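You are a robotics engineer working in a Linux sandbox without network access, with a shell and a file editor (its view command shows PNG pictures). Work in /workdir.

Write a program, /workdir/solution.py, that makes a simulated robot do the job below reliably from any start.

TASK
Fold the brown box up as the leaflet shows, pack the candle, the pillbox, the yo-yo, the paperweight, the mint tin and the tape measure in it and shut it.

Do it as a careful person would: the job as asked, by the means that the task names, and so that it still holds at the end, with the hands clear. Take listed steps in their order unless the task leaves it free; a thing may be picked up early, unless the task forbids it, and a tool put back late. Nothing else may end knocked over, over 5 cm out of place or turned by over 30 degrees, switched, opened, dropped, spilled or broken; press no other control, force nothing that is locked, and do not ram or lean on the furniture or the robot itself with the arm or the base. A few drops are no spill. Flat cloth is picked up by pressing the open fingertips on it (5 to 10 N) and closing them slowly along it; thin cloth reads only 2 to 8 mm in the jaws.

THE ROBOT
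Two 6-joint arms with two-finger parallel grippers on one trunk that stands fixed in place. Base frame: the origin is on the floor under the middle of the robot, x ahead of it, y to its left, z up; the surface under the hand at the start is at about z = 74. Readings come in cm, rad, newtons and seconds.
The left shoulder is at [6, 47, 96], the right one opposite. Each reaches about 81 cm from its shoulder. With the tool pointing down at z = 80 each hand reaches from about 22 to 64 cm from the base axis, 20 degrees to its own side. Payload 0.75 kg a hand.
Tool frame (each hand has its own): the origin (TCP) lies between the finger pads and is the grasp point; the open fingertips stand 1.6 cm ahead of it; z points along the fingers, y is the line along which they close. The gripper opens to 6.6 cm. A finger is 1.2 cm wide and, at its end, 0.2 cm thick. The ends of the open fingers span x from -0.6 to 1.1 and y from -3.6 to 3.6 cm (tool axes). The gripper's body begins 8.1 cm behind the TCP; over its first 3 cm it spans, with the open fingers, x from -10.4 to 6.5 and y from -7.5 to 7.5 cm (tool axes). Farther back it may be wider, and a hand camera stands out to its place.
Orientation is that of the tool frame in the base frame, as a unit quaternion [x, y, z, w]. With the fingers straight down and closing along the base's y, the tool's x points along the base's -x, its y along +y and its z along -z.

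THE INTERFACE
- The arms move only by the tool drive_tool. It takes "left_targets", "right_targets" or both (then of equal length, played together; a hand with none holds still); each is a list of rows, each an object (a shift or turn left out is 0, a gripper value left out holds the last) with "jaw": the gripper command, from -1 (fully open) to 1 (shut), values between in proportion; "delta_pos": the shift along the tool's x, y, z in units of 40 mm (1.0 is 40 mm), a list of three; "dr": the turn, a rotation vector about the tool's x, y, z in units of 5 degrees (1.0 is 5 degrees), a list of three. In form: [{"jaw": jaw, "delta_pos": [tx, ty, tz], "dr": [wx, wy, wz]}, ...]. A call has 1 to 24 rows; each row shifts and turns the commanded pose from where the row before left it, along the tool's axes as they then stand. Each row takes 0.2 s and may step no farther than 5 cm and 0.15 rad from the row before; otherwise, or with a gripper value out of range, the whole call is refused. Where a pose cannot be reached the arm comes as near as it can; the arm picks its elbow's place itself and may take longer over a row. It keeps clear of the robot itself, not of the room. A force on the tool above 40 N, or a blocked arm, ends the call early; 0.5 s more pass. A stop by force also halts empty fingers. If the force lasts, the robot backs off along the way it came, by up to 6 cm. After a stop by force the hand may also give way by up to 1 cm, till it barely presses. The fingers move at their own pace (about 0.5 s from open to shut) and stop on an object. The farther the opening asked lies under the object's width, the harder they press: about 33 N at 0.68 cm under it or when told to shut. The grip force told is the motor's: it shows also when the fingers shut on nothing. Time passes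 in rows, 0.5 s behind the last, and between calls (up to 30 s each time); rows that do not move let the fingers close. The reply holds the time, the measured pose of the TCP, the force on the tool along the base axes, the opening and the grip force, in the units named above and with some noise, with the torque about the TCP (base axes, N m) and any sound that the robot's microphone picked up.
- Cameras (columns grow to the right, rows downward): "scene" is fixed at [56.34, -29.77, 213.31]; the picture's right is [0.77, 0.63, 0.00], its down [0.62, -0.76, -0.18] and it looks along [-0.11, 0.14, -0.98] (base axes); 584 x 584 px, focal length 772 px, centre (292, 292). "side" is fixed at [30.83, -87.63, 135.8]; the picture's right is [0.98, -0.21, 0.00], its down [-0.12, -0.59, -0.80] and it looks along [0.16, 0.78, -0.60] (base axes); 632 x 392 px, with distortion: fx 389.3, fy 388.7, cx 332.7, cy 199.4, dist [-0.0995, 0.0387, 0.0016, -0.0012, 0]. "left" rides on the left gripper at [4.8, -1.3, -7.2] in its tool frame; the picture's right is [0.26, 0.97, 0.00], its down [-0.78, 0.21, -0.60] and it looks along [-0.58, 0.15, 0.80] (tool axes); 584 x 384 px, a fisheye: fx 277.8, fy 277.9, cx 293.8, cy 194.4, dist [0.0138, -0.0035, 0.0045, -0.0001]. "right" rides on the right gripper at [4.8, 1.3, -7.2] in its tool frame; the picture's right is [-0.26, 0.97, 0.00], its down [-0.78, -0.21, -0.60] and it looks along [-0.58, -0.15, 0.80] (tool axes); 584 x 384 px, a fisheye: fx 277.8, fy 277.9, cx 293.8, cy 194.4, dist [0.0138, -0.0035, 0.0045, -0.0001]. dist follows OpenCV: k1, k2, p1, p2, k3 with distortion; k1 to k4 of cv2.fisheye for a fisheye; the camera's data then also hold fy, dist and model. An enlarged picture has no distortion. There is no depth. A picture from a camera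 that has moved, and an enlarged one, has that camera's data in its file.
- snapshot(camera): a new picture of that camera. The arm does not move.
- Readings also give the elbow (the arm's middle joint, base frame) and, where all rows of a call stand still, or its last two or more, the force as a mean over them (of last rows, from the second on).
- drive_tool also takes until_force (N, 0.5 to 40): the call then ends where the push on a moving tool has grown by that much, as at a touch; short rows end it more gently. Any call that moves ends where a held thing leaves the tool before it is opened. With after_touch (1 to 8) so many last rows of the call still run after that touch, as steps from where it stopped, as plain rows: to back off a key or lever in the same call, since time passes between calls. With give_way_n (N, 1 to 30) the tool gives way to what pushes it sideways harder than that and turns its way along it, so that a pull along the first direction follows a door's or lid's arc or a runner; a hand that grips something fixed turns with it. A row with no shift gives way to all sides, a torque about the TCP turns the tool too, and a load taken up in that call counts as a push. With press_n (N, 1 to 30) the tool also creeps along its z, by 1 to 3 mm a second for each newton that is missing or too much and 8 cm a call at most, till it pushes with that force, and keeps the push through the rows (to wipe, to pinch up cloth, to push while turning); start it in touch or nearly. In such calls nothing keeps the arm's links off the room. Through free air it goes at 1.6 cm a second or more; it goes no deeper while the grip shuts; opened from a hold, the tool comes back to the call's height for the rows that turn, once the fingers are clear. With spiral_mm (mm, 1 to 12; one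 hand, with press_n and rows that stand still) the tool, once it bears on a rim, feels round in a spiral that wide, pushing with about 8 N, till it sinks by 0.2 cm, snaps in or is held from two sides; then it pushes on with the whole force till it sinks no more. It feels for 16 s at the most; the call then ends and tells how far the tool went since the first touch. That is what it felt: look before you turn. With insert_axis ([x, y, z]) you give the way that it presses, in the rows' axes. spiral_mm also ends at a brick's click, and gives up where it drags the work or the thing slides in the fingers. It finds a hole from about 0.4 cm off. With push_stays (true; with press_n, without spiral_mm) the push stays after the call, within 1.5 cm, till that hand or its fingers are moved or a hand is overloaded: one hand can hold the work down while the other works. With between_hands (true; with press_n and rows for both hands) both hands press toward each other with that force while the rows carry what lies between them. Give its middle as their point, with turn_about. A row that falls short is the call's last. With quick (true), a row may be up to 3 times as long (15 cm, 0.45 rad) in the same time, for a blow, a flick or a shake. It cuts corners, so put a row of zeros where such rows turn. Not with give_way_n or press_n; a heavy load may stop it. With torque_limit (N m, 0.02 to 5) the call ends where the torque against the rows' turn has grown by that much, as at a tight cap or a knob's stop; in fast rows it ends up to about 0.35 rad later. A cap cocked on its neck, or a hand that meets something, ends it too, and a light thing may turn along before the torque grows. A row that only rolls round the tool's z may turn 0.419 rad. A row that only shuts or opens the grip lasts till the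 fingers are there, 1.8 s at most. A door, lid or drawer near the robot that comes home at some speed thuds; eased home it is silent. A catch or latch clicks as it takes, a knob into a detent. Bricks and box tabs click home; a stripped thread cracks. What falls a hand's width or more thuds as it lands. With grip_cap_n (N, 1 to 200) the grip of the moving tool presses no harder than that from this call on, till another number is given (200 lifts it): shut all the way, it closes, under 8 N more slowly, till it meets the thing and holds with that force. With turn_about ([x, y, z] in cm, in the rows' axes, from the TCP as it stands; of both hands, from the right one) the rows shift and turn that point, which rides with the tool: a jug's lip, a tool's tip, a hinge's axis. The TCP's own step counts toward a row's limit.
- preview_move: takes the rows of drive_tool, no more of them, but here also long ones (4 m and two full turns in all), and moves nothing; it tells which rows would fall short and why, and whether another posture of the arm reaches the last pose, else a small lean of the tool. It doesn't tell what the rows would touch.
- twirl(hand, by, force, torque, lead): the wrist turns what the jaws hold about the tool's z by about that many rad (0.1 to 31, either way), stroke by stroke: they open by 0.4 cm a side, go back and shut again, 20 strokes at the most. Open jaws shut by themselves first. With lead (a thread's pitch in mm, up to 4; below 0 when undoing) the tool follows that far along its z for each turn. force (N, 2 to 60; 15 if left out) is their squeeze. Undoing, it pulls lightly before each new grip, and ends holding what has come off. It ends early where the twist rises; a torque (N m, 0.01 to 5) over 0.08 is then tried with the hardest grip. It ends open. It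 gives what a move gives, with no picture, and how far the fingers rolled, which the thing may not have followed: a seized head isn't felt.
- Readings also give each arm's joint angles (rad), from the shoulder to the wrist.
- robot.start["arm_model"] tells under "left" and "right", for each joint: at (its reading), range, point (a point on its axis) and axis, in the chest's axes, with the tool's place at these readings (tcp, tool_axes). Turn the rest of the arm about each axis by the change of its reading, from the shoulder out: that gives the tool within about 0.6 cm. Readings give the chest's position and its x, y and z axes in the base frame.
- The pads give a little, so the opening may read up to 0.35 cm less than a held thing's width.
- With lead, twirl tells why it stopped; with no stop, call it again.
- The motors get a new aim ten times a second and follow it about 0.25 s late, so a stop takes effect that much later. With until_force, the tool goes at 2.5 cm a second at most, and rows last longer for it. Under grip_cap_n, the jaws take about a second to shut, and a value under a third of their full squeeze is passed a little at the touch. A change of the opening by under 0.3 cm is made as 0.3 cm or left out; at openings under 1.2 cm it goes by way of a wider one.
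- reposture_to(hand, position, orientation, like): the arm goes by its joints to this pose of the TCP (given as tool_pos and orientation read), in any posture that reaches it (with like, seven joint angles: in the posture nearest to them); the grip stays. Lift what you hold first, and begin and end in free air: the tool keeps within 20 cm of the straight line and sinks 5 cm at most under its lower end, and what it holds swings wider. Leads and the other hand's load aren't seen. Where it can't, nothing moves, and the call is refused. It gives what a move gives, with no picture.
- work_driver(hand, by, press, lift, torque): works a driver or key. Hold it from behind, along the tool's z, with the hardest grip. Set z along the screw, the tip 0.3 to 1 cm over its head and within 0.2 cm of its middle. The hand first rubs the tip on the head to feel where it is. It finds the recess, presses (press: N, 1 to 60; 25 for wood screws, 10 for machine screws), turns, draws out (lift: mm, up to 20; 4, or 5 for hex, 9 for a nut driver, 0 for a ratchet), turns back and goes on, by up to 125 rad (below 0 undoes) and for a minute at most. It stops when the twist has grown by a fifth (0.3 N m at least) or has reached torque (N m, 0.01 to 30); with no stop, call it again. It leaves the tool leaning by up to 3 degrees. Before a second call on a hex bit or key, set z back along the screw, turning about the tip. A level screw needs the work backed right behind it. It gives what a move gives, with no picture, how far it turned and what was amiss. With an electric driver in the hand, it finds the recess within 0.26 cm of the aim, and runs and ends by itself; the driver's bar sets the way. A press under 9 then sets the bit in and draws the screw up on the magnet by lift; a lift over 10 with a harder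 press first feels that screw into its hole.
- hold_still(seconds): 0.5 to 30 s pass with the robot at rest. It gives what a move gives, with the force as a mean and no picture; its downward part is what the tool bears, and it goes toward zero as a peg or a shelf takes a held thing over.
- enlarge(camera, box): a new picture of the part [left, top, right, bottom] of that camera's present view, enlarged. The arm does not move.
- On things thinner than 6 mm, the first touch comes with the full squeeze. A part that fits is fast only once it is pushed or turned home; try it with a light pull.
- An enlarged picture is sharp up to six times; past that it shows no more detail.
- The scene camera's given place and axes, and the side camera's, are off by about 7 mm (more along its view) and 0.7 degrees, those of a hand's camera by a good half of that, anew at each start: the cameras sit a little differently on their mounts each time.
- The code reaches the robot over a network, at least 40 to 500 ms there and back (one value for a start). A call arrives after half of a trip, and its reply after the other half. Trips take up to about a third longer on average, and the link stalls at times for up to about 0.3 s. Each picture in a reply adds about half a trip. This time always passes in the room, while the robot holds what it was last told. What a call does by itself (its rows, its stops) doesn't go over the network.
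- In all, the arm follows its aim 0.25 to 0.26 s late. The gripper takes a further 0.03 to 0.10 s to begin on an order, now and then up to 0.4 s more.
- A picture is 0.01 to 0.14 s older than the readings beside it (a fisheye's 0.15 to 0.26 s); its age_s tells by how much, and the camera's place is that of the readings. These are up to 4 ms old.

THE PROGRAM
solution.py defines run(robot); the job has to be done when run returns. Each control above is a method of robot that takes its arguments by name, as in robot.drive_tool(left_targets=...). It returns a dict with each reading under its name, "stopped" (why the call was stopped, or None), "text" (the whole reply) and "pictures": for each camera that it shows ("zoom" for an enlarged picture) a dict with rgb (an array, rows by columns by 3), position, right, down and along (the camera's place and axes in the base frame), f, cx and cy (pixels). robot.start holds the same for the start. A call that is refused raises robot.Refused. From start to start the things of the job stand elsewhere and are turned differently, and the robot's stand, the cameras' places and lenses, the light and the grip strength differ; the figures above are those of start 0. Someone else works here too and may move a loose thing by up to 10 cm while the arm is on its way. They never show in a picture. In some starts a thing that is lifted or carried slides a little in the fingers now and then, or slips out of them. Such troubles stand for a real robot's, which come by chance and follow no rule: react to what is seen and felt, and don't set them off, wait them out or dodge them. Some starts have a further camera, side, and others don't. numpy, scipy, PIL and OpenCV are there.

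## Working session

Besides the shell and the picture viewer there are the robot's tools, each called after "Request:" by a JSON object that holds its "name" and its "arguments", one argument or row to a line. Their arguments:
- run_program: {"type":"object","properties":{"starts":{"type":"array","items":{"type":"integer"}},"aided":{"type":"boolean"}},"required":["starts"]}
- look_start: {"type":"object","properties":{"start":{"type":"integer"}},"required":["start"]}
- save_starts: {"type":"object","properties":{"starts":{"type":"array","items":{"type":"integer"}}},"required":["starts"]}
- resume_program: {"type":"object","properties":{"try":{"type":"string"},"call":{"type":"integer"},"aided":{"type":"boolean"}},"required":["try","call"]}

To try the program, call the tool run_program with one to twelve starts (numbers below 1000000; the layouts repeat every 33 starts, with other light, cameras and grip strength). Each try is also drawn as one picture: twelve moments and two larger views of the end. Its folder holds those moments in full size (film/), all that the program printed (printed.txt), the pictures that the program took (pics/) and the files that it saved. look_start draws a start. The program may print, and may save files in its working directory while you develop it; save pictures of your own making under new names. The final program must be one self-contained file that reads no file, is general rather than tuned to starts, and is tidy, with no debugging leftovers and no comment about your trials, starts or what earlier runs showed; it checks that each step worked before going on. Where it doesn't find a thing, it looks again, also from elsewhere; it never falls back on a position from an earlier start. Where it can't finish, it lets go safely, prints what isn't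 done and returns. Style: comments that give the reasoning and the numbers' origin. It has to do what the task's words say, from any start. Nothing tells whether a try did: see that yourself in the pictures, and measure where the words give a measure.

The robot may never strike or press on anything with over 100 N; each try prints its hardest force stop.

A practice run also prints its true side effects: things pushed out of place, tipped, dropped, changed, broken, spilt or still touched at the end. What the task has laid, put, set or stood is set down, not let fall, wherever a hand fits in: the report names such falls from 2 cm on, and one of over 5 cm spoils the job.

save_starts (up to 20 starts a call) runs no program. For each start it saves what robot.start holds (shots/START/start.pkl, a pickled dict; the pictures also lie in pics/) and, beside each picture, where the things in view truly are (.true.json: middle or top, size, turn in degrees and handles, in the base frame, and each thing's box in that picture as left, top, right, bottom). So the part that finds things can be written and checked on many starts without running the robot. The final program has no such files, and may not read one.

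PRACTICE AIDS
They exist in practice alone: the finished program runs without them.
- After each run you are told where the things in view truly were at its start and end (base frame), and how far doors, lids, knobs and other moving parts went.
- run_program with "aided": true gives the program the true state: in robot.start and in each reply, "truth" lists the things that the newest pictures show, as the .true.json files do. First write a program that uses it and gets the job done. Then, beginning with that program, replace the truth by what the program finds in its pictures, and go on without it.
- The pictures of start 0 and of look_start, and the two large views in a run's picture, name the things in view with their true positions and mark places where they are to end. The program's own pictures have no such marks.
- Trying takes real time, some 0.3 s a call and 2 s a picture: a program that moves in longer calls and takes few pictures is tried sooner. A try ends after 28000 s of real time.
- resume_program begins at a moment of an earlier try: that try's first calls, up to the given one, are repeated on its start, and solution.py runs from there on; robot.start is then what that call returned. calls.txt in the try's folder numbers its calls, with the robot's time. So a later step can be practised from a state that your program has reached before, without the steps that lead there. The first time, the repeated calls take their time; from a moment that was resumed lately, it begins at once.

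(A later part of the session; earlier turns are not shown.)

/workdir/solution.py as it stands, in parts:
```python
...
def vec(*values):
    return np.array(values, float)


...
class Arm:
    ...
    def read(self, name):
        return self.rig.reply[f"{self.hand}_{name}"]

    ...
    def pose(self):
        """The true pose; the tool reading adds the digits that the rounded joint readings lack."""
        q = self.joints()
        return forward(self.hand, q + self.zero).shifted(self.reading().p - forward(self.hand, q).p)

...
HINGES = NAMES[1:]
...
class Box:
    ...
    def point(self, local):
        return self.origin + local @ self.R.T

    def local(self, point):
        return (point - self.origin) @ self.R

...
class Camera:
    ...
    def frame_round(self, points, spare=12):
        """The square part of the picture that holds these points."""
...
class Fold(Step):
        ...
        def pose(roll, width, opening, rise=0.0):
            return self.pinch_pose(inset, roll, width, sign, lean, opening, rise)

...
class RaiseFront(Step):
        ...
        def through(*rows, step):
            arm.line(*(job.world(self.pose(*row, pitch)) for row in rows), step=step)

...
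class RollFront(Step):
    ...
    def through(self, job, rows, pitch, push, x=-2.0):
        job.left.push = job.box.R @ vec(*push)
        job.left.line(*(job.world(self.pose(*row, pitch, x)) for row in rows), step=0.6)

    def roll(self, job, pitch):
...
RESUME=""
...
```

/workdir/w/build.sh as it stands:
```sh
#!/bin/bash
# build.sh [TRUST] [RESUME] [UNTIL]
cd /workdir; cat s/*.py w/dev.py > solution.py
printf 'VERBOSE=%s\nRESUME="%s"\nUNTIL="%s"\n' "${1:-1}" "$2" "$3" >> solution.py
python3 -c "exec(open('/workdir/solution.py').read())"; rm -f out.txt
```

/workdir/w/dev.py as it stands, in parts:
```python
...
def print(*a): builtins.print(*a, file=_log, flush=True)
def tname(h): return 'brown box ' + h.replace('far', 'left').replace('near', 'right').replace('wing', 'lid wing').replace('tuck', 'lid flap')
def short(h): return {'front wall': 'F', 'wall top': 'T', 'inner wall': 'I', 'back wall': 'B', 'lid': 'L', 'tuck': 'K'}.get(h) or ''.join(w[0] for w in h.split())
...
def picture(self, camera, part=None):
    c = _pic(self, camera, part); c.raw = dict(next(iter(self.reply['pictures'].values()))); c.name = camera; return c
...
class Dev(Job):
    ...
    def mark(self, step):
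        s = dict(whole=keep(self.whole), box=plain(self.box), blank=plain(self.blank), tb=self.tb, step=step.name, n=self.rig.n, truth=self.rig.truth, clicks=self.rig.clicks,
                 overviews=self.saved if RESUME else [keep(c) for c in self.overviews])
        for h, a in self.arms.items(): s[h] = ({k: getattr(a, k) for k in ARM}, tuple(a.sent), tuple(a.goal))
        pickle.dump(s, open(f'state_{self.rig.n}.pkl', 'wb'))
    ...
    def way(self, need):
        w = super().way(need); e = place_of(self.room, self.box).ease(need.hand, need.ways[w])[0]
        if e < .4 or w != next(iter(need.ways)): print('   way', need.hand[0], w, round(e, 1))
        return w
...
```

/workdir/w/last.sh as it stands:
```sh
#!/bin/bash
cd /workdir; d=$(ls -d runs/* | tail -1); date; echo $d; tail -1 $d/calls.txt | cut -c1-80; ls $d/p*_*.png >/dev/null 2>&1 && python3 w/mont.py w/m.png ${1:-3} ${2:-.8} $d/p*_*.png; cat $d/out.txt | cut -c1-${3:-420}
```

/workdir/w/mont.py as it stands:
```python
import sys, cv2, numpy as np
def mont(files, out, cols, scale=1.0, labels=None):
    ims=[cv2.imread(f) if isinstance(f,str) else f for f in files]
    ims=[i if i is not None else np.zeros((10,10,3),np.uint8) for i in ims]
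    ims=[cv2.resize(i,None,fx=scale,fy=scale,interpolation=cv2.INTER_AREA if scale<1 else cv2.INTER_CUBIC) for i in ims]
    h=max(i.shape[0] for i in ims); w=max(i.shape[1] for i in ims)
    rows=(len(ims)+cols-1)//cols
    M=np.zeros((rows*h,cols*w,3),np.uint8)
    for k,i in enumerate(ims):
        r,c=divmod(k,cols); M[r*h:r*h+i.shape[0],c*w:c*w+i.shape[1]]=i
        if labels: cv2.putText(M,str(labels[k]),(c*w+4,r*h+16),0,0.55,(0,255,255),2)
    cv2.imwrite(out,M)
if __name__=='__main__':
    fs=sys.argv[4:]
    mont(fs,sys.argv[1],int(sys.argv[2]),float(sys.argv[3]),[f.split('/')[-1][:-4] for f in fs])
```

```bash
cd /workdir; cat runs/058_start0/trace.txt | awk '($1>=77 && $1<=117) || ($1>=335) || $1=="STOP"' | sed 's/  */ /g; s/ way.* t / t/' | cut -c1-230
```

```text
STOP stopped in row 2 (right hand): the held thing left the tool; the commanded pose is now the measured one
78 113 r 20 Q [ 4.75 -0.09 15.17] e [-0.13 -0.13 -0.29] F [-9. -9. -1.] p0 w6.6/6.55 f0.0 t[-0. 0. 0.1]
79 116 r 14 Q [11.57 0. 7.3 ] e [-0.12 -0.22 -0.28] F [-1. -0. 3.] p0 w6.6/6.55 f0.1 t[-0. 0. 0.1]
81 118 r 3 [11.57 0. 0.8 ] e [-0.16 -0.2 -0.28] F [2. 2. 4.] p0 w6.6/6.55 f0.1 t[-0. 0. 0.1]
82 119 r 1 [11.57 0. 0.8 ] e [-0.07 0.03 -0.01] F [-15. -13. 3.] p0 w6.6/6.55 f0.1 t[0.1 0.2 0.3]
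83 120 r 1 [11.57 0. 0.3 ] e [0.09 0.14 0. ] F [3. 2. 7.] p5 w6.6/6.59 f0.7 t[0.1 0.2 0.3]
84 120 r 2 [11.57 0. 0.3 ] e [ 0.07 0.13 -0.01] F [-0. 0. 10.] p8 w6.6/6.55 f0.1 t[0.1 0.2 0.3]
85 122 r 2 [11.57 0. 0.3 ] e [ 0.1 0.13 -0.02] F [ 5. 3. 18.] p19 w6.6/6.59 f0.4 t[0.1 0.2 0.3]
86 122 r 2 [11.57 0. 0.3 ] e [ 0.1 0.13 -0.02] F [10. 6. 20.] p23 w6.6/6.55 f0.1 t[0.1 0.2 0.3]
87 124 r 3 [11.24 0. 0.3 ] e [-0.02 0.13 -0.06] F [11. 8. 22.] p23 w5.1/5.7 f9.0 t[0.1 0.2 0.3]
88 126 r 6 [10.83 0. 1.29] e [-0.03 0.14 -0.09] F [ 8. 6. 19.] p23 w4.6/5.14 f8.6 t[0.1 0.2 0.3]
89 127 r 6 [10.04 -0. 1.92] e [ 0.01 0.21 -0.14] F [ 5. 6. 16.] p23 w3.9/4.14 f6.4 t[0.1 0.2 0.3]
90 129 r 6 [ 9.29 -0. 1.55] e [0.22 0.25 0.3 ] F [ 2. -0. 20.] p23 w2.8/3.51 f7.9 t[0.1 0.2 0.3]
91 131 r 2 [ 9.29 -0. 1.55] e [0.36 0.17 0.58] F [ 2. -0. 6.] p0 w2.8/2.89 f3.2 t[0.1 0.2 0.3]
92 133 r 8 [11.46 0. 1.39] e [-0.11 0.07 -0.04] F [-11. -9. 3.] p0 w6.6/6.59 f0.0 t[0.1 0.2 0.3]
93 138 r 20 Q [-3.79 -2.2 17.42] e [ 0.03 0.05 -0.09] F [ 6. 9. -1.] p0 w6.6/6.59 f0.1 t[0. 0.1 0.1]
94 140 r 10 Q [-12.41 -6.43 18. ] e [0.06 0.09 0.06] F [ 5. 7. -2.] p0 w6.6/6.59 f0.0 t[0. 0.1 0.1]
97 146 r 20 Q [ 7.69 0.03 11.15] e [-0.19 -0.15 -0.2 ] F [-10. -8. -0.] p0 w6.6/6.59 f0.0 t[0. 0. 0.1]
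98 148 r 6 Q [10.18 -0. 7.93] e [-0.11 -0.12 -0.23] F [-3. -2. 2.] p0 w6.6/6.59 f0.0 t[0. 0. 0.1]
100 150 r 3 [10.18 -0. 1.43] e [-0.22 -0.23 -0.31] F [-5. -3. 4.] p0 w6.6/6.59 f0.1 t[0. 0. 0.1]
101 150 r 1 [10.18 -0. 1.43] e [ 0.05 -0.09 0.05] F [-10. -10. 3.] p0 w6.6/6.59 f0.1 t[0.1 0.3 0.3]
102 151 r 1 [10.18 -0. 0.93] e [ 0.13 -0. -0.03] F [-2. -2. 6.] p5 w6.6/6.59 f0.0 t[0.1 0.3 0.3]
103 152 r 2 [10.18 -0. 0.93] e [ 0.11 -0.01 -0.04] F [-7. -7. 8.] p8 w6.6/6.59 f0.1 t[0.1 0.3 0.3]
104 153 r 2 [10.18 -0. 0.93] e [ 0.1 -0.01 -0.04] F [ 1. 0. 16.] p20 w6.6/6.51 f0.1 t[0.1 0.3 0.3]
105 154 r 2 [10.18 -0. 0.93] e [ 0.09 -0.01 -0.07] F [-4. -3. 18.] p25 w6.6/6.51 f0.0 t[0.1 0.3 0.3]
106 155 r 2 [10.18 -0. 0.93] e [ 0.09 -0.01 -0.08] F [ 3. 0. 23.] p29 w6.6/6.51 f0.0 t[0.1 0.3 0.3]
107 156 r 3 [10.08 -0. 0.91] e [-0.2 -0.02 -0.15] F [ 4. 3. 25.] p29 w5.6/5.7 f1.8 t[0.1 0.3 0.3]
108 158 r 6 [9.31 0. 1.49] e [-0.14 0.02 -0.2 ] F [ 7. 8. 22.] p29 w4.4/4.59 f0.0 t[0.1 0.3 0.3]
109 160 r 6 [ 8.39 -0. 1.53] e [ 0.03 0.08 -0.14] F [ 4. 4. 22.] p29 w3.4/3.37 f0.1 t[0.1 0.3 0.3]
110 162 r 6 [ 7.71 -0. 1.11] e [ 0.18 0.05 -0.04] F [ 7. 3. 20.] p29 w1.8/1.74 f7.1 t[0.1 0.3 0.3]
111 164 r 3 [7.48 0. 0.9 ] e [0.44 0.04 0.17] F [ 6. 3. 16.] p29 w1.2/1.44 f9.0 t[0.1 0.3 0.3]
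112 165 r 2 [7.48 0. 0.9 ] e [ 0.36 -0.02 0.3 ] F [5. 3. 1.] p0 w1.2/1.29 f4.0 t[0.1 0.3 0.3]
113 167 r 8 [10.13 0. 1.39] e [0.01 0.05 0.05] F [-10. -8. 2.] p0 w6.6/6.59 f0.1 t[0.1 0.3 0.3]
114 171 r 20 Q [ -2.17 -10.53 18.06] e [ 0.06 -0.01 -0.07] F [ 9. 4. -1.] p0 w6.6/6.59 f0.0 t[0.1 0.1 0.2]
115 174 r 12 Q [-12.46 -15.02 18. ] e [0.08 0.05 0.06] F [7. 3. 1.] p0 w6.6/6.59 f0.0 t[0.1 0.1 0.2]
STOP stopped in row 2 (right hand): the held thing left the tool; the commanded pose is now the measured one
STOP stopped in row 2 (right hand): the held thing left the tool; the commanded pose is now the measured one
336 565 r 15 Q [-10.91 -4. 8.78] e [-0.06 -0.01 -0.27] F [ 0. -0. 4.] p0 w3.5/3.48 f0.2 t[ 0. -0. -0.]
338 567 r 3 [-10.91 -4. 1.78] e [-0.11 0.01 -0.16] F [1. 1. 4.] p0 w3.5/3.48 f0.0 t[ 0. -0. -0.]
339 568 r 1 [-10.91 -4. 1.78] e [-0. -0.06 -0.08] F [-1. -3. -6.] p0 w3.5/3.48 f0.0 t[0.1 0. 0.1]
340 569 r 2 [-10.91 -4. 1.78] e [0.22 0.06 0.08] F [-2. -2. -1.] p0 w0.0/0.18 f32.6 t[0.1 0. 0.1]
341 570 r 1 [-10.15 -4. 1.95] e [ 0.03 0.06 -0.05] F [-6. -6. 4.] p0 w0.0/0.18 f32.6 t[0.1 0. 0.1]
342 570 r 1 [-10.15 -4. 1.95] e [ 0.03 0.06 -0.08] F [-5. -5. 5.] p4 w0.0/0.18 f33.3 t[0.1 0. 0.1]
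343 575 l 20 Q [-0.52 19.46 13.22] e [-0.07 0.12 -0.08] F [-7. 12. -2.] p0 w4.0/4.0 f0.0 t[ 0. -0. 0.1]
344 577 l 6 Q [-2. 17.57 10.34] e [ 0.03 0.02 -0.06] F [ 1. -3. 5.] p0 w4.0/4.0 f0.1 t[ 0. -0. 0.1]
345 578 l 2 [-2. 17.57 6.34] e [0.03 0.03 0.11] F [ 0. -0. 7.] p0 w4.0/3.96 f0.1 t[ 0. -0. 0.1]
346 581 l 14 [-2. 10.15 7.55] e [0.07 0.02 0.23] F [-10. 20. 1.] p2 w4.0/4.0 f0.1 t[ 0. -0. 0.1]
347 583 l 6 [-2. 7.95 6.25] e [ 0.17 0.18 -0.06] F [-7. 17. 5.] p3 w4.8/4.66 f0.1 t[ 0. -0. 0.1]
348 586 l 9 [-2. 7.45 2.35] e [ 0.17 -0.07 0.5 ] F [-6. 15. 9.] p3 w3.4/3.44 f0.4 t[ 0. -0. 0.1]
349 587 r 2 [-10.15 -4. 1.95] e [ 0.15 -0.01 -0.1 ] F [-5. -5. 1.] p0 w0.0/0.18 f32.9 t[0.1 0. 0.1]
350 588 r 2 [-10.15 -4. 1.95] e [ 0.22 0. -0.14] F [-2. -2. 1.] p0 w4.0/4.0 f0.0 t[0.1 0. 0.1]
351 589 l 5 [-2. 7.6 0.15] e [0.14 0.01 0.27] F [-5. 11. 12.] p3 w2.7/2.74 f3.2 t[ 0. -0. 0.1]
352 592 l 8 [-2. 8.34 0.15] e [ 0.11 -0.3 0.27] F [ 2. -2. 4.] p3 w0.3/1.29 f23.8 t[ 0. -0. 0.1]
353 593 l 2 [-2. 8.34 0.15] e [ 0.1 -0.25 0.27] F [-0. 2. 4.] p0 w0.3/1.29 f23.4 t[ 0. -0. 0.1]
354 594 l 2 [-2. 8.34 0.15] e [ 0.1 -0.25 0.27] F [1. 1. 3.] p0 w0.0/1.26 f23.1 t[ 0. -0. 0.1]
355 595 l 2 [-2. 8.34 0.15] e [ 0.06 -0.22 0.26] F [-2. 5. 3.] p0 w3.5/3.48 f1.1 t[ 0. -0. 0.1]
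STOP stopped in row 6 (left hand): the force on the tool passed its limit at 40 N (the readings are from after the stop); the commanded pose is now the measured one
356 597 l 10 Q [-2. 8.34 7.95] e [-0.24 1.08 -1.63] F [ 8. -13. -1.] p0 w3.5/3.74 f10.8 t[0. 0. 0.]
357 598 r 2 [-9.68 -3.67 2.13] e [-0.04 -0.01 -0.01] F [0. 0. 4.] p0 w5.5/5.48 f0.0 t[0. 0. 0.]
STOP stopped in row 4 (left hand): the held thing left the tool; the commanded pose is now the measured one
358 600 r 4 [-9.71 -3.68 12.13] e [-0.28 0.09 -0.14] F [ 0. 1. -0.] p0 w5.5/5.48 f0.2 t[0. 0. 0.]
359 600 r 1 [-9.71 -3.68 12.13] e [-0.12 -0. -0.1 ] F [ 0. 0. -4.] p0 w5.5/5.48 f0.0 t[0. 0. 0.]
360 602 l 2 [-2.35 9.38 6.3 ] e [ 0.03 0.03 -0.02] F [-2. 7. 1.] p0 w5.0/5.03 f0.1 t[0. 0. 0.]
361 603 l 4 [-2.33 9.16 16.29] e [-0.06 0.07 -0.42] F [ 1. -1. -6.] p0 w5.0/5.03 f0.1 t[0. 0. 0.]
362 606 r 12 Q [-13.36 -8.18 18. ] e [-0.07 0.11 -0.08] F [ 4. 7. -2.] p0 w6.6/6.59 f0.0 t[0. 0. 0.]
363 611 l 20 Q [ 4.51 19.21 20.95] e [ 0.08 0.03 -0.33] F [ 11. -12. 0.] p0 w6.6/6.59 f0.2 t[0. 0. 0.]
364 615 l 18 Q [ 5.89 35.06 18. ] e [-0.01 -0.01 -0.24] F [ 7. -6. -0.] p0 w6.6/6.59 f0.0 t[0. 0. 0.]
367 622 r 14 Q [-10.51 -4. 8.91] e [-0.18 0.06 -0.27] F [1. 0. 4.] p0 w3.5/3.48 f0.1 t[0. 0. 0.]
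369 624 r 3 [-10.51 -4. 1.91] e [-0.17 0.1 -0.21] F [2. 2. 4.] p0 w3.5/3.48 f0.1 t[0. 0. 0.]
370 624 r 1 [-10.51 -4. 1.91] e [-0.05 -0.1 -0.13] F [ 0. -0. -8.] p0 w3.5/3.48 f0.1 t[ 0.2 -0. 0.2]
371 625 r 1 [-10.51 -4. 1.91] e [ 0.01 -0.1 0.03] F [ 0. 0. -8.] p0 w3.5/3.48 f0.1 t[0.1 0.1 0.3]
372 627 r 2 [-10.51 -4. 1.91] e [ 0.12 -0.03 0.1 ] F [ 2. 1. -1.] p0 w0.0/0.18 f33.0 t[0.1 0.1 0.3]
373 628 r 1 [-10.15 -4. 1.95] e [-0.02 0. 0.06] F [-6. -6. 3.] p0 w0.0/0.18 f33.4 t[0.1 0.1 0.3]
374 628 r 1 [-10.15 -4. 1.95] e [0.02 0.02 0.05] F [-3. -1. 4.] p4 w0.0/0.18 f33.3 t[0.1 0.1 0.3]
375 633 l 20 Q [ 2.46 16.99 15.59] e [-0.16 0.13 -0.43] F [-8. 11. -2.] p0 w5.2/5.22 f0.1 t[0. 0. 0.]
376 636 l 11 Q [-2. 11.01 10.97] e [-0.06 0.16 -0.46] F [-8. 17. -1.] p0 w5.2/5.22 f0.1 t[0. 0. 0.]
377 637 l 2 [-2. 11.01 6.97] e [ 0.07 0.08 -0.28] F [ 1. -3. 4.] p0 w5.2/5.22 f0.0 t[0. 0. 0.]
378 638 l 1 [-2. 11.01 6.97] e [ 0.03 0.17 -0.33] F [-4. 9. -2.] p0 w5.2/5.22 f0.1 t[-0. -0.1 0.2]
379 638 l 1 [-2. 11.01 6.97] e [-0.03 0.02 0.05] F [-8. 16. 1.] p0 w5.2/5.22 f0.0 t[ 0. -0.2 0.5]
380 640 l 7 [-2. 8.25 4.75] e [-0.01 0.08 -0.03] F [-11. 22. 5.] p3 w5.2/5.25 f1.4 t[ 0. -0.2 0.5]
381 642 l 6 [-2. 7.45 2.35] e [ 0.12 -0.6 2.6 ] F [-11. 23. 25.] p3 w3.4/3.55 f4.4 t[ 0. -0.2 0.5]
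382 643 r 2 [-10.15 -4. 1.95] e [ 0.12 -0.35 0.04] F [-4. -8. 1.] p0 w0.0/0.18 f33.4 t[0.1 0.1 0.3]
383 644 r 2 [-10.15 -4. 1.95] e [ 0.05 -0.17 0.03] F [-2. -1. 2.] p0 w4.0/4.0 f0.2 t[0.1 0.1 0.3]
STOP stopped in row 5 (left hand): the force on the tool passed its limit at 44 N (the readings are from after the stop); the commanded pose is now the measured one
384 646 l 5 [-2. 7.6 0.15] e [ 0.09 -1.31 4.92] F [ 2. -8. 3.] p0 w2.7/2.77 f0.3 t[0. 0. 0.]
385 647 r 2 [-10.1 -4.16 1.99] e [-0.07 0.04 -0.05] F [ 4. 6. -1.] p0 w5.5/5.48 f0.1 t[0. 0. 0.]
386 649 r 5 [-10.07 -4.16 11.99] e [-0.07 -0.07 -0.22] F [-0. -0. -7.] p0 w5.5/5.48 f0.1 t[0. 0. 0.]
387 650 l 2 [-1.91 6.43 5.17] e [ 0.04 0.22 -0.11] F [ 1. -3. -3.] p0 w4.6/4.59 f0.5 t[0. 0. 0.]
388 652 l 5 [-1.92 6.55 15.17] e [-0.02 0.16 -0. ] F [-11. 22. -4.] p0 w4.6/4.59 f0.0 t[0. 0. 0.]
389 654 r 12 Q [-13.3 -8.66 18. ] e [-0.02 -0.03 -0.24] F [ 4. 8. -1.] p0 w6.6/6.59 f0.1 t[0. 0. 0.]
390 659 l 20 Q [ 5.37 17.7 20.64] e [-0.01 0.12 0.05] F [ 12. -12. -0.] p0 w6.6/6.59 f0.1 t[0. 0. 0.]
391 663 l 18 Q [ 6.5 34.32 18. ] e [-0.06 0.13 0.31] F [ 9. -5. 0.] p0 w6.6/6.59 f0.1 t[0. 0. 0.]
394 670 r 12 Q [-10.43 -4. 8.93] e [-0.09 -0.02 -0.31] F [-5. -7. 0.] p0 w3.5/3.48 f0.0 t[0. 0. 0.]
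396 672 r 3 [-10.43 -4. 1.93] e [-0.24 -0.07 -0.18] F [1. 2. 4.] p0 w3.5/3.48 f0.1 t[0. 0. 0.]
397 672 r 1 [-10.43 -4. 1.93] e [ 0.04 0.01 -0.13] F [-5. -6. 2.] p0 w3.5/3.48 f0.1 t[0.1 0.1 0.1]
398 674 r 2 [-10.43 -4. 1.93] e [ 0.09 0.02 -0.07] F [-5. -6. 3.] p0 w0.0/0.18 f33.0 t[0.1 0.1 0.1]
399 674 r 1 [-10.15 -4. 1.95] e [ 0.03 0.11 -0.08] F [-6. -7. 3.] p0 w0.0/0.18 f32.8 t[0.1 0.1 0.1]
400 675 r 1 [-10.15 -4. 1.95] e [ 0.08 0.1 -0.09] F [-2. -2. 6.] p4 w0.0/0.18 f32.9 t[0.1 0.1 0.1]
401 680 l 20 Q [ 2.83 17.45 15.32] e [-0.07 0.27 0.01] F [-8. 11. -1.] p0 w5.2/5.18 f0.1 t[0. 0. 0.]
402 683 l 12 Q [-2. 10.92 9.7 ] e [-0.09 0.27 0.04] F [-10. 20. 0.] p0 w5.2/5.18 f0.1 t[0. 0. 0.]
403 684 l 2 [-2. 10.92 5.7 ] e [0.04 0.25 0.22] F [ 1. -1. 6.] p0 w5.2/5.18 f0.0 t[0. 0. 0.]
404 684 l 1 [-2. 10.92 5.7 ] e [ 0.05 -0.05 0.17] F [-8. 18. 3.] p0 w5.2/5.18 f0.0 t[ 0. -0.2 -0.2]
405 686 l 7 [-2. 8.25 4.75] e [ 0.07 0.06 -0.07] F [-9. 20. 4.] p3 w5.2/5.14 f0.0 t[ 0. -0.2 -0.2]
406 688 l 6 [-2. 7.45 2.35] e [ 0.09 -0.41 1.72] F [-6. 12. 20.] p3 w3.4/3.85 f15.6 t[ 0. -0.2 -0.2]
407 690 r 2 [-10.15 -4. 1.95] e [ 0.16 0.06 -0.13] F [-3. -4. 2.] p0 w0.0/0.18 f32.9 t[0.1 0.1 0.1]
408 691 r 2 [-10.15 -4. 1.95] e [ 0.25 0.08 -0.14] F [-0. -2. 1.] p0 w4.0/4.0 f0.0 t[0.1 0.1 0.1]
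409 692 l 5 [-2. 7.6 0.15] e [ 0.15 -1.12 3.84] F [-6. 13. 36.] p3 w2.7/3.4 f21.9 t[ 0. -0.2 -0.2]
STOP stopped in row 1 (left hand): the force on the tool passed its limit at 40 N (the readings are from after the stop); the commanded pose is now the measured one
410 693 l 1 [-2. 7.6 0.15] e [ 0.11 -1.2 3.71] F [ 5. -13. 0.] p0 w2.7/4.44 f2.2 t[0. 0. 0.]
```

```bash
cd /workdir; cat > w/xbuild.sh <<'E'
#!/bin/bash
# xbuild.sh RESUME EXPFILE [python assignments]: run exp(job) after loading a state
cd /workdir; w/build.sh 1 "$1" ""; cat "$2" >> solution.py; echo "$3" >> solution.py
cat >> solution.py <<'F'
def run(robot):
    try: exp(Dev(robot))
    except SystemExit: pass
    except Exception: print(traceback.format_exc()[-900:])
F
python3 -c "exec(open('/workdir/solution.py').read())"; rm -f out.txt
E
chmod +x w/xbuild.sh; cat >> w/dev.py <<'E'
def front_note(job, text, save=False):
    c = job.rig.picture('scene', job.whole.frame_round(job.box.point(np.array([[-10, 7, 2], [10, 10, 5.]])), 2)); T = job.rig.truth
    print('    ', text, ' '.join(f'{short(h)}{T[tname(h)]["now"]:.0f}' for h in HINGES if tname(h) in job.rig.newest), 'w', job.left.read('width'), job.left.read('finger_force'), 'tips', job.box.local(job.left.pose().tips), 'box', job.box.local(vec(*T['brown box']['centre'])))
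E
cat > w/x1.py <<'E'
def exp(job):
    s = job.steps[0]; pitch = job.way(s.need)
    holder = job.right; u, g = holder.unload, holder.grip
    holder.unload = lambda: None; holder.grip = lambda o, cap=200: None if o == 4 else g(o, cap)
    s.roll(job, pitch); front_note(job, 'in'); job.mark(s); print('MARK', job.rig.n)
    u(); g(4)
    s.through(job, s.FLOOR, pitch, (0, 0, -3)); front_note(job, 'floor')
    for k in range(0, 8, 2):
        s.through(job, s.SQUEEZE[k:k + 2], pitch, (0, 0, -3)); front_note(job, f'sq{k}')
E
w/xbuild.sh 058_start0/state_335.pkl w/x1.py
```

```text
(no output)
```

Request:
{"name": "resume_program", "arguments": {
  "try": "058_start0",
  "call": 335,
  "aided": true
}}

```text
start 0: the program ran to its end; ended at 594 s after 27 calls; force stops 0; side effects: favour box is still touched; favour box front is still touched; favour box inner is still touched; picture: runs/059_start0/film.png
truly, at the start (base frame, cm): brown box middle [41.4, -15.2, 74.1], turned -172.0 degrees; candle middle [34.2, 22.2, 76.2], turned -90.0 degrees; brown box inside top [41.5, -15.3, 74.3], turned -172.0 degrees; pillbox middle [34.2, 13.2, 75.8], turned -90.0 degrees; yo-yo middle [43.2, 22.1, 76.2], turned -90.0 degrees; paperweight middle [43.2, 13.1, 75.9], turned -90.0 degrees; mint tin middle [52.2, 22.1, 75.7], turned -90.0 degrees; tape measure middle [51.9, 13.1, 75.7], turned -90.0 degrees; blue kit board middle [43.2, 17.6, 74.4], turned -90.0 degrees; brown box right front ear middle [27.7, -5.7, 74.1], turned to -0.0 degrees (shut 90.0, open 0.0); brown box wall top middle [39.7, -1.8, 74.1], turned to -0.0 degrees (shut 90.0, open 0.0); brown box front wall middle [40.0, -4.3, 74.1], turned to -0.0 degrees (shut 90.0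, open 0.0); brown box inner wall middle [39.3, 0.8, 74.1], turned to 0.0 degrees (shut 90.0, open 0.0); brown box right side middle [29.1, -16.8, 74.1], turned to 0.0 degrees (shut 90.0, open 0.0); brown box left front ear middle [52.3, -2.4, 74.1], turned to -0.0 degrees (shut 90.0, open 0.0); brown box right back ear middle [30.6, -27.6, 74.1], turned to 0.0 degrees (shut 90.0, open 0.0)
truly, at the end (base frame, cm): brown box middle [38.8, -10.7, 74.1], turned -156.0 degrees; candle middle [34.2, 22.2, 76.2], turned -90.0 degrees; brown box inside top [38.9, -10.8, 74.3], turned -156.0 degrees; pillbox middle [34.2, 13.2, 75.8], turned -90.0 degrees; yo-yo middle [43.2, 22.1, 76.2], turned -90.0 degrees; paperweight middle [43.2, 13.1, 75.9], turned -90.0 degrees; mint tin middle [52.2, 22.1, 75.7], turned -90.0 degrees; tape measure middle [51.9, 13.1, 75.7], turned -90.0 degrees; brown box front wall middle [35.3, -2.8, 76.4], turned to 89.7 degrees (shut 90.0, open 0.0); brown box inner wall middle [35.6, -3.5, 76.7], turned to 107.7 degrees (shut 90.0, open 0.0); brown box wall top middle [35.4, -3.1, 78.8], turned to 69.8 degrees (shut 90.0, open 0.0); brown box right side middle [29.5, -14.9, 76.4], turned to 88.7 degrees (shut 90.0, open 0.0); brown box right front ear middle [28.7, -6.1, 76.5], turned to 89.6 degrees (shut 90.0, open 0.0); brown box right back ear middle [35.5, -22.6, 76.4], turned to 63.3 degrees (shut 90.0, open 0.0); brown box left front ear middle [42.1, -0.1, 76.5], turned to 89.6 degrees (shut 90.0, open 0.0); brown box back wall middle [43.3, -20.7, 74.1], turned to -0.0 degrees (shut 90.0, open 0.0)
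truly, parts that move: brown box right front ear turns from 90 (shut) to 0 (open) degrees: -0 at the start, -42.7 to 134.1 on the way, 89.6 at the end; brown box wall top turns from 90 (shut) to 0 (open) degrees: -0 at the start, -0 to 97.5 on the way, 69.8 at the end; brown box front wall turns from 90 (shut) to 0 (open) degrees: -0 at the start, -0.4 to 91.2 on the way, 89.7 at the end; brown box inner wall turns from 90 (shut) to 0 (open) degrees: 0 at the start, -0.3 to 107.7 on the way, 107.7 at the end; brown box right side turns from 90 (shut) to 0 (open) degrees: 0 at the start, 0 to 150.3 on the way, 88.7 at the end; brown box left front ear turns from 90 (shut) to 0 (open) degrees: -0 at the start, -10.2 to 125.6 on the way, 89.6 at the end; brown box right back ear turns from 90 (shut) to 0 (open) degrees: 0 at the start, -42.7 to 127.7 on the way, 63.3 at the end; brown box back wall turns from 90 (shut) to 0 (open) degrees: -0 at the start, -0.2 to 0.2 on the way, -0 at the end
```

```bash
cd /workdir; w/last.sh 3 .8 200 | sed 's/err \[[^]]*\] //'
```

```text
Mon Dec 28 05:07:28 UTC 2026
runs/059_start0
362 593.7 s enlarge
     in F88 T97 I34 B-0 ffe90 ns90 nfe90 nbe63 w 3.44 0.5 tips [-1.85  7.28  2.79] box [0.59 0.13 0.1 ]
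MARK 349
   STOP 352 row 4 (left hand): the held thing left the tool; the comman
     floor F89 T97 I60 B0 ffe90 ns90 nfe90 nbe63 w 2.63 2.4 tips [-1.9   7.55  0.43] box [0.59 0.13 0.1 ]
     sq0 F89 T96 I62 B0 ffe90 ns90 nfe90 nbe63 w 2.44 18.5 tips [-1.9   7.6   0.41] box [0.59 0.13 0.2 ]
     sq2 F88 T81 I85 B0 ffe90 ns89 nfe90 nbe63 w 1.92 17.9 tips [-1.89  7.77  0.41] box [ 0.64 -0.01  0.1 ]
     sq4 F89 T70 I104 B-0 ffe90 ns89 nfe90 nbe63 w 1.26 18.2 tips [-1.9   7.87  0.41] box [ 0.56 -0.19  0.1 ]
     sq6 F90 T70 I108 B-0 ffe90 ns89 nfe90 nbe63 w 1.04 33.2 tips [-1.9   7.99  0.42] box [ 0.56 -0.19  0.1 ]
```

```bash
cd /workdir; ls; wc -l s/*.py w/dev.py
```

```text
pics
runs
s
shots
solution.py
start0
trace.txt
w
  212 s/a_geo.py
  234 s/b_arms.py
  180 s/c_box.py
  118 s/d_cam.py
  201 s/e_fit.py
  179 s/f_room.py
  566 s/g_steps.py
  212 s/i_job.py
  117 w/dev.py
 2019 total
```

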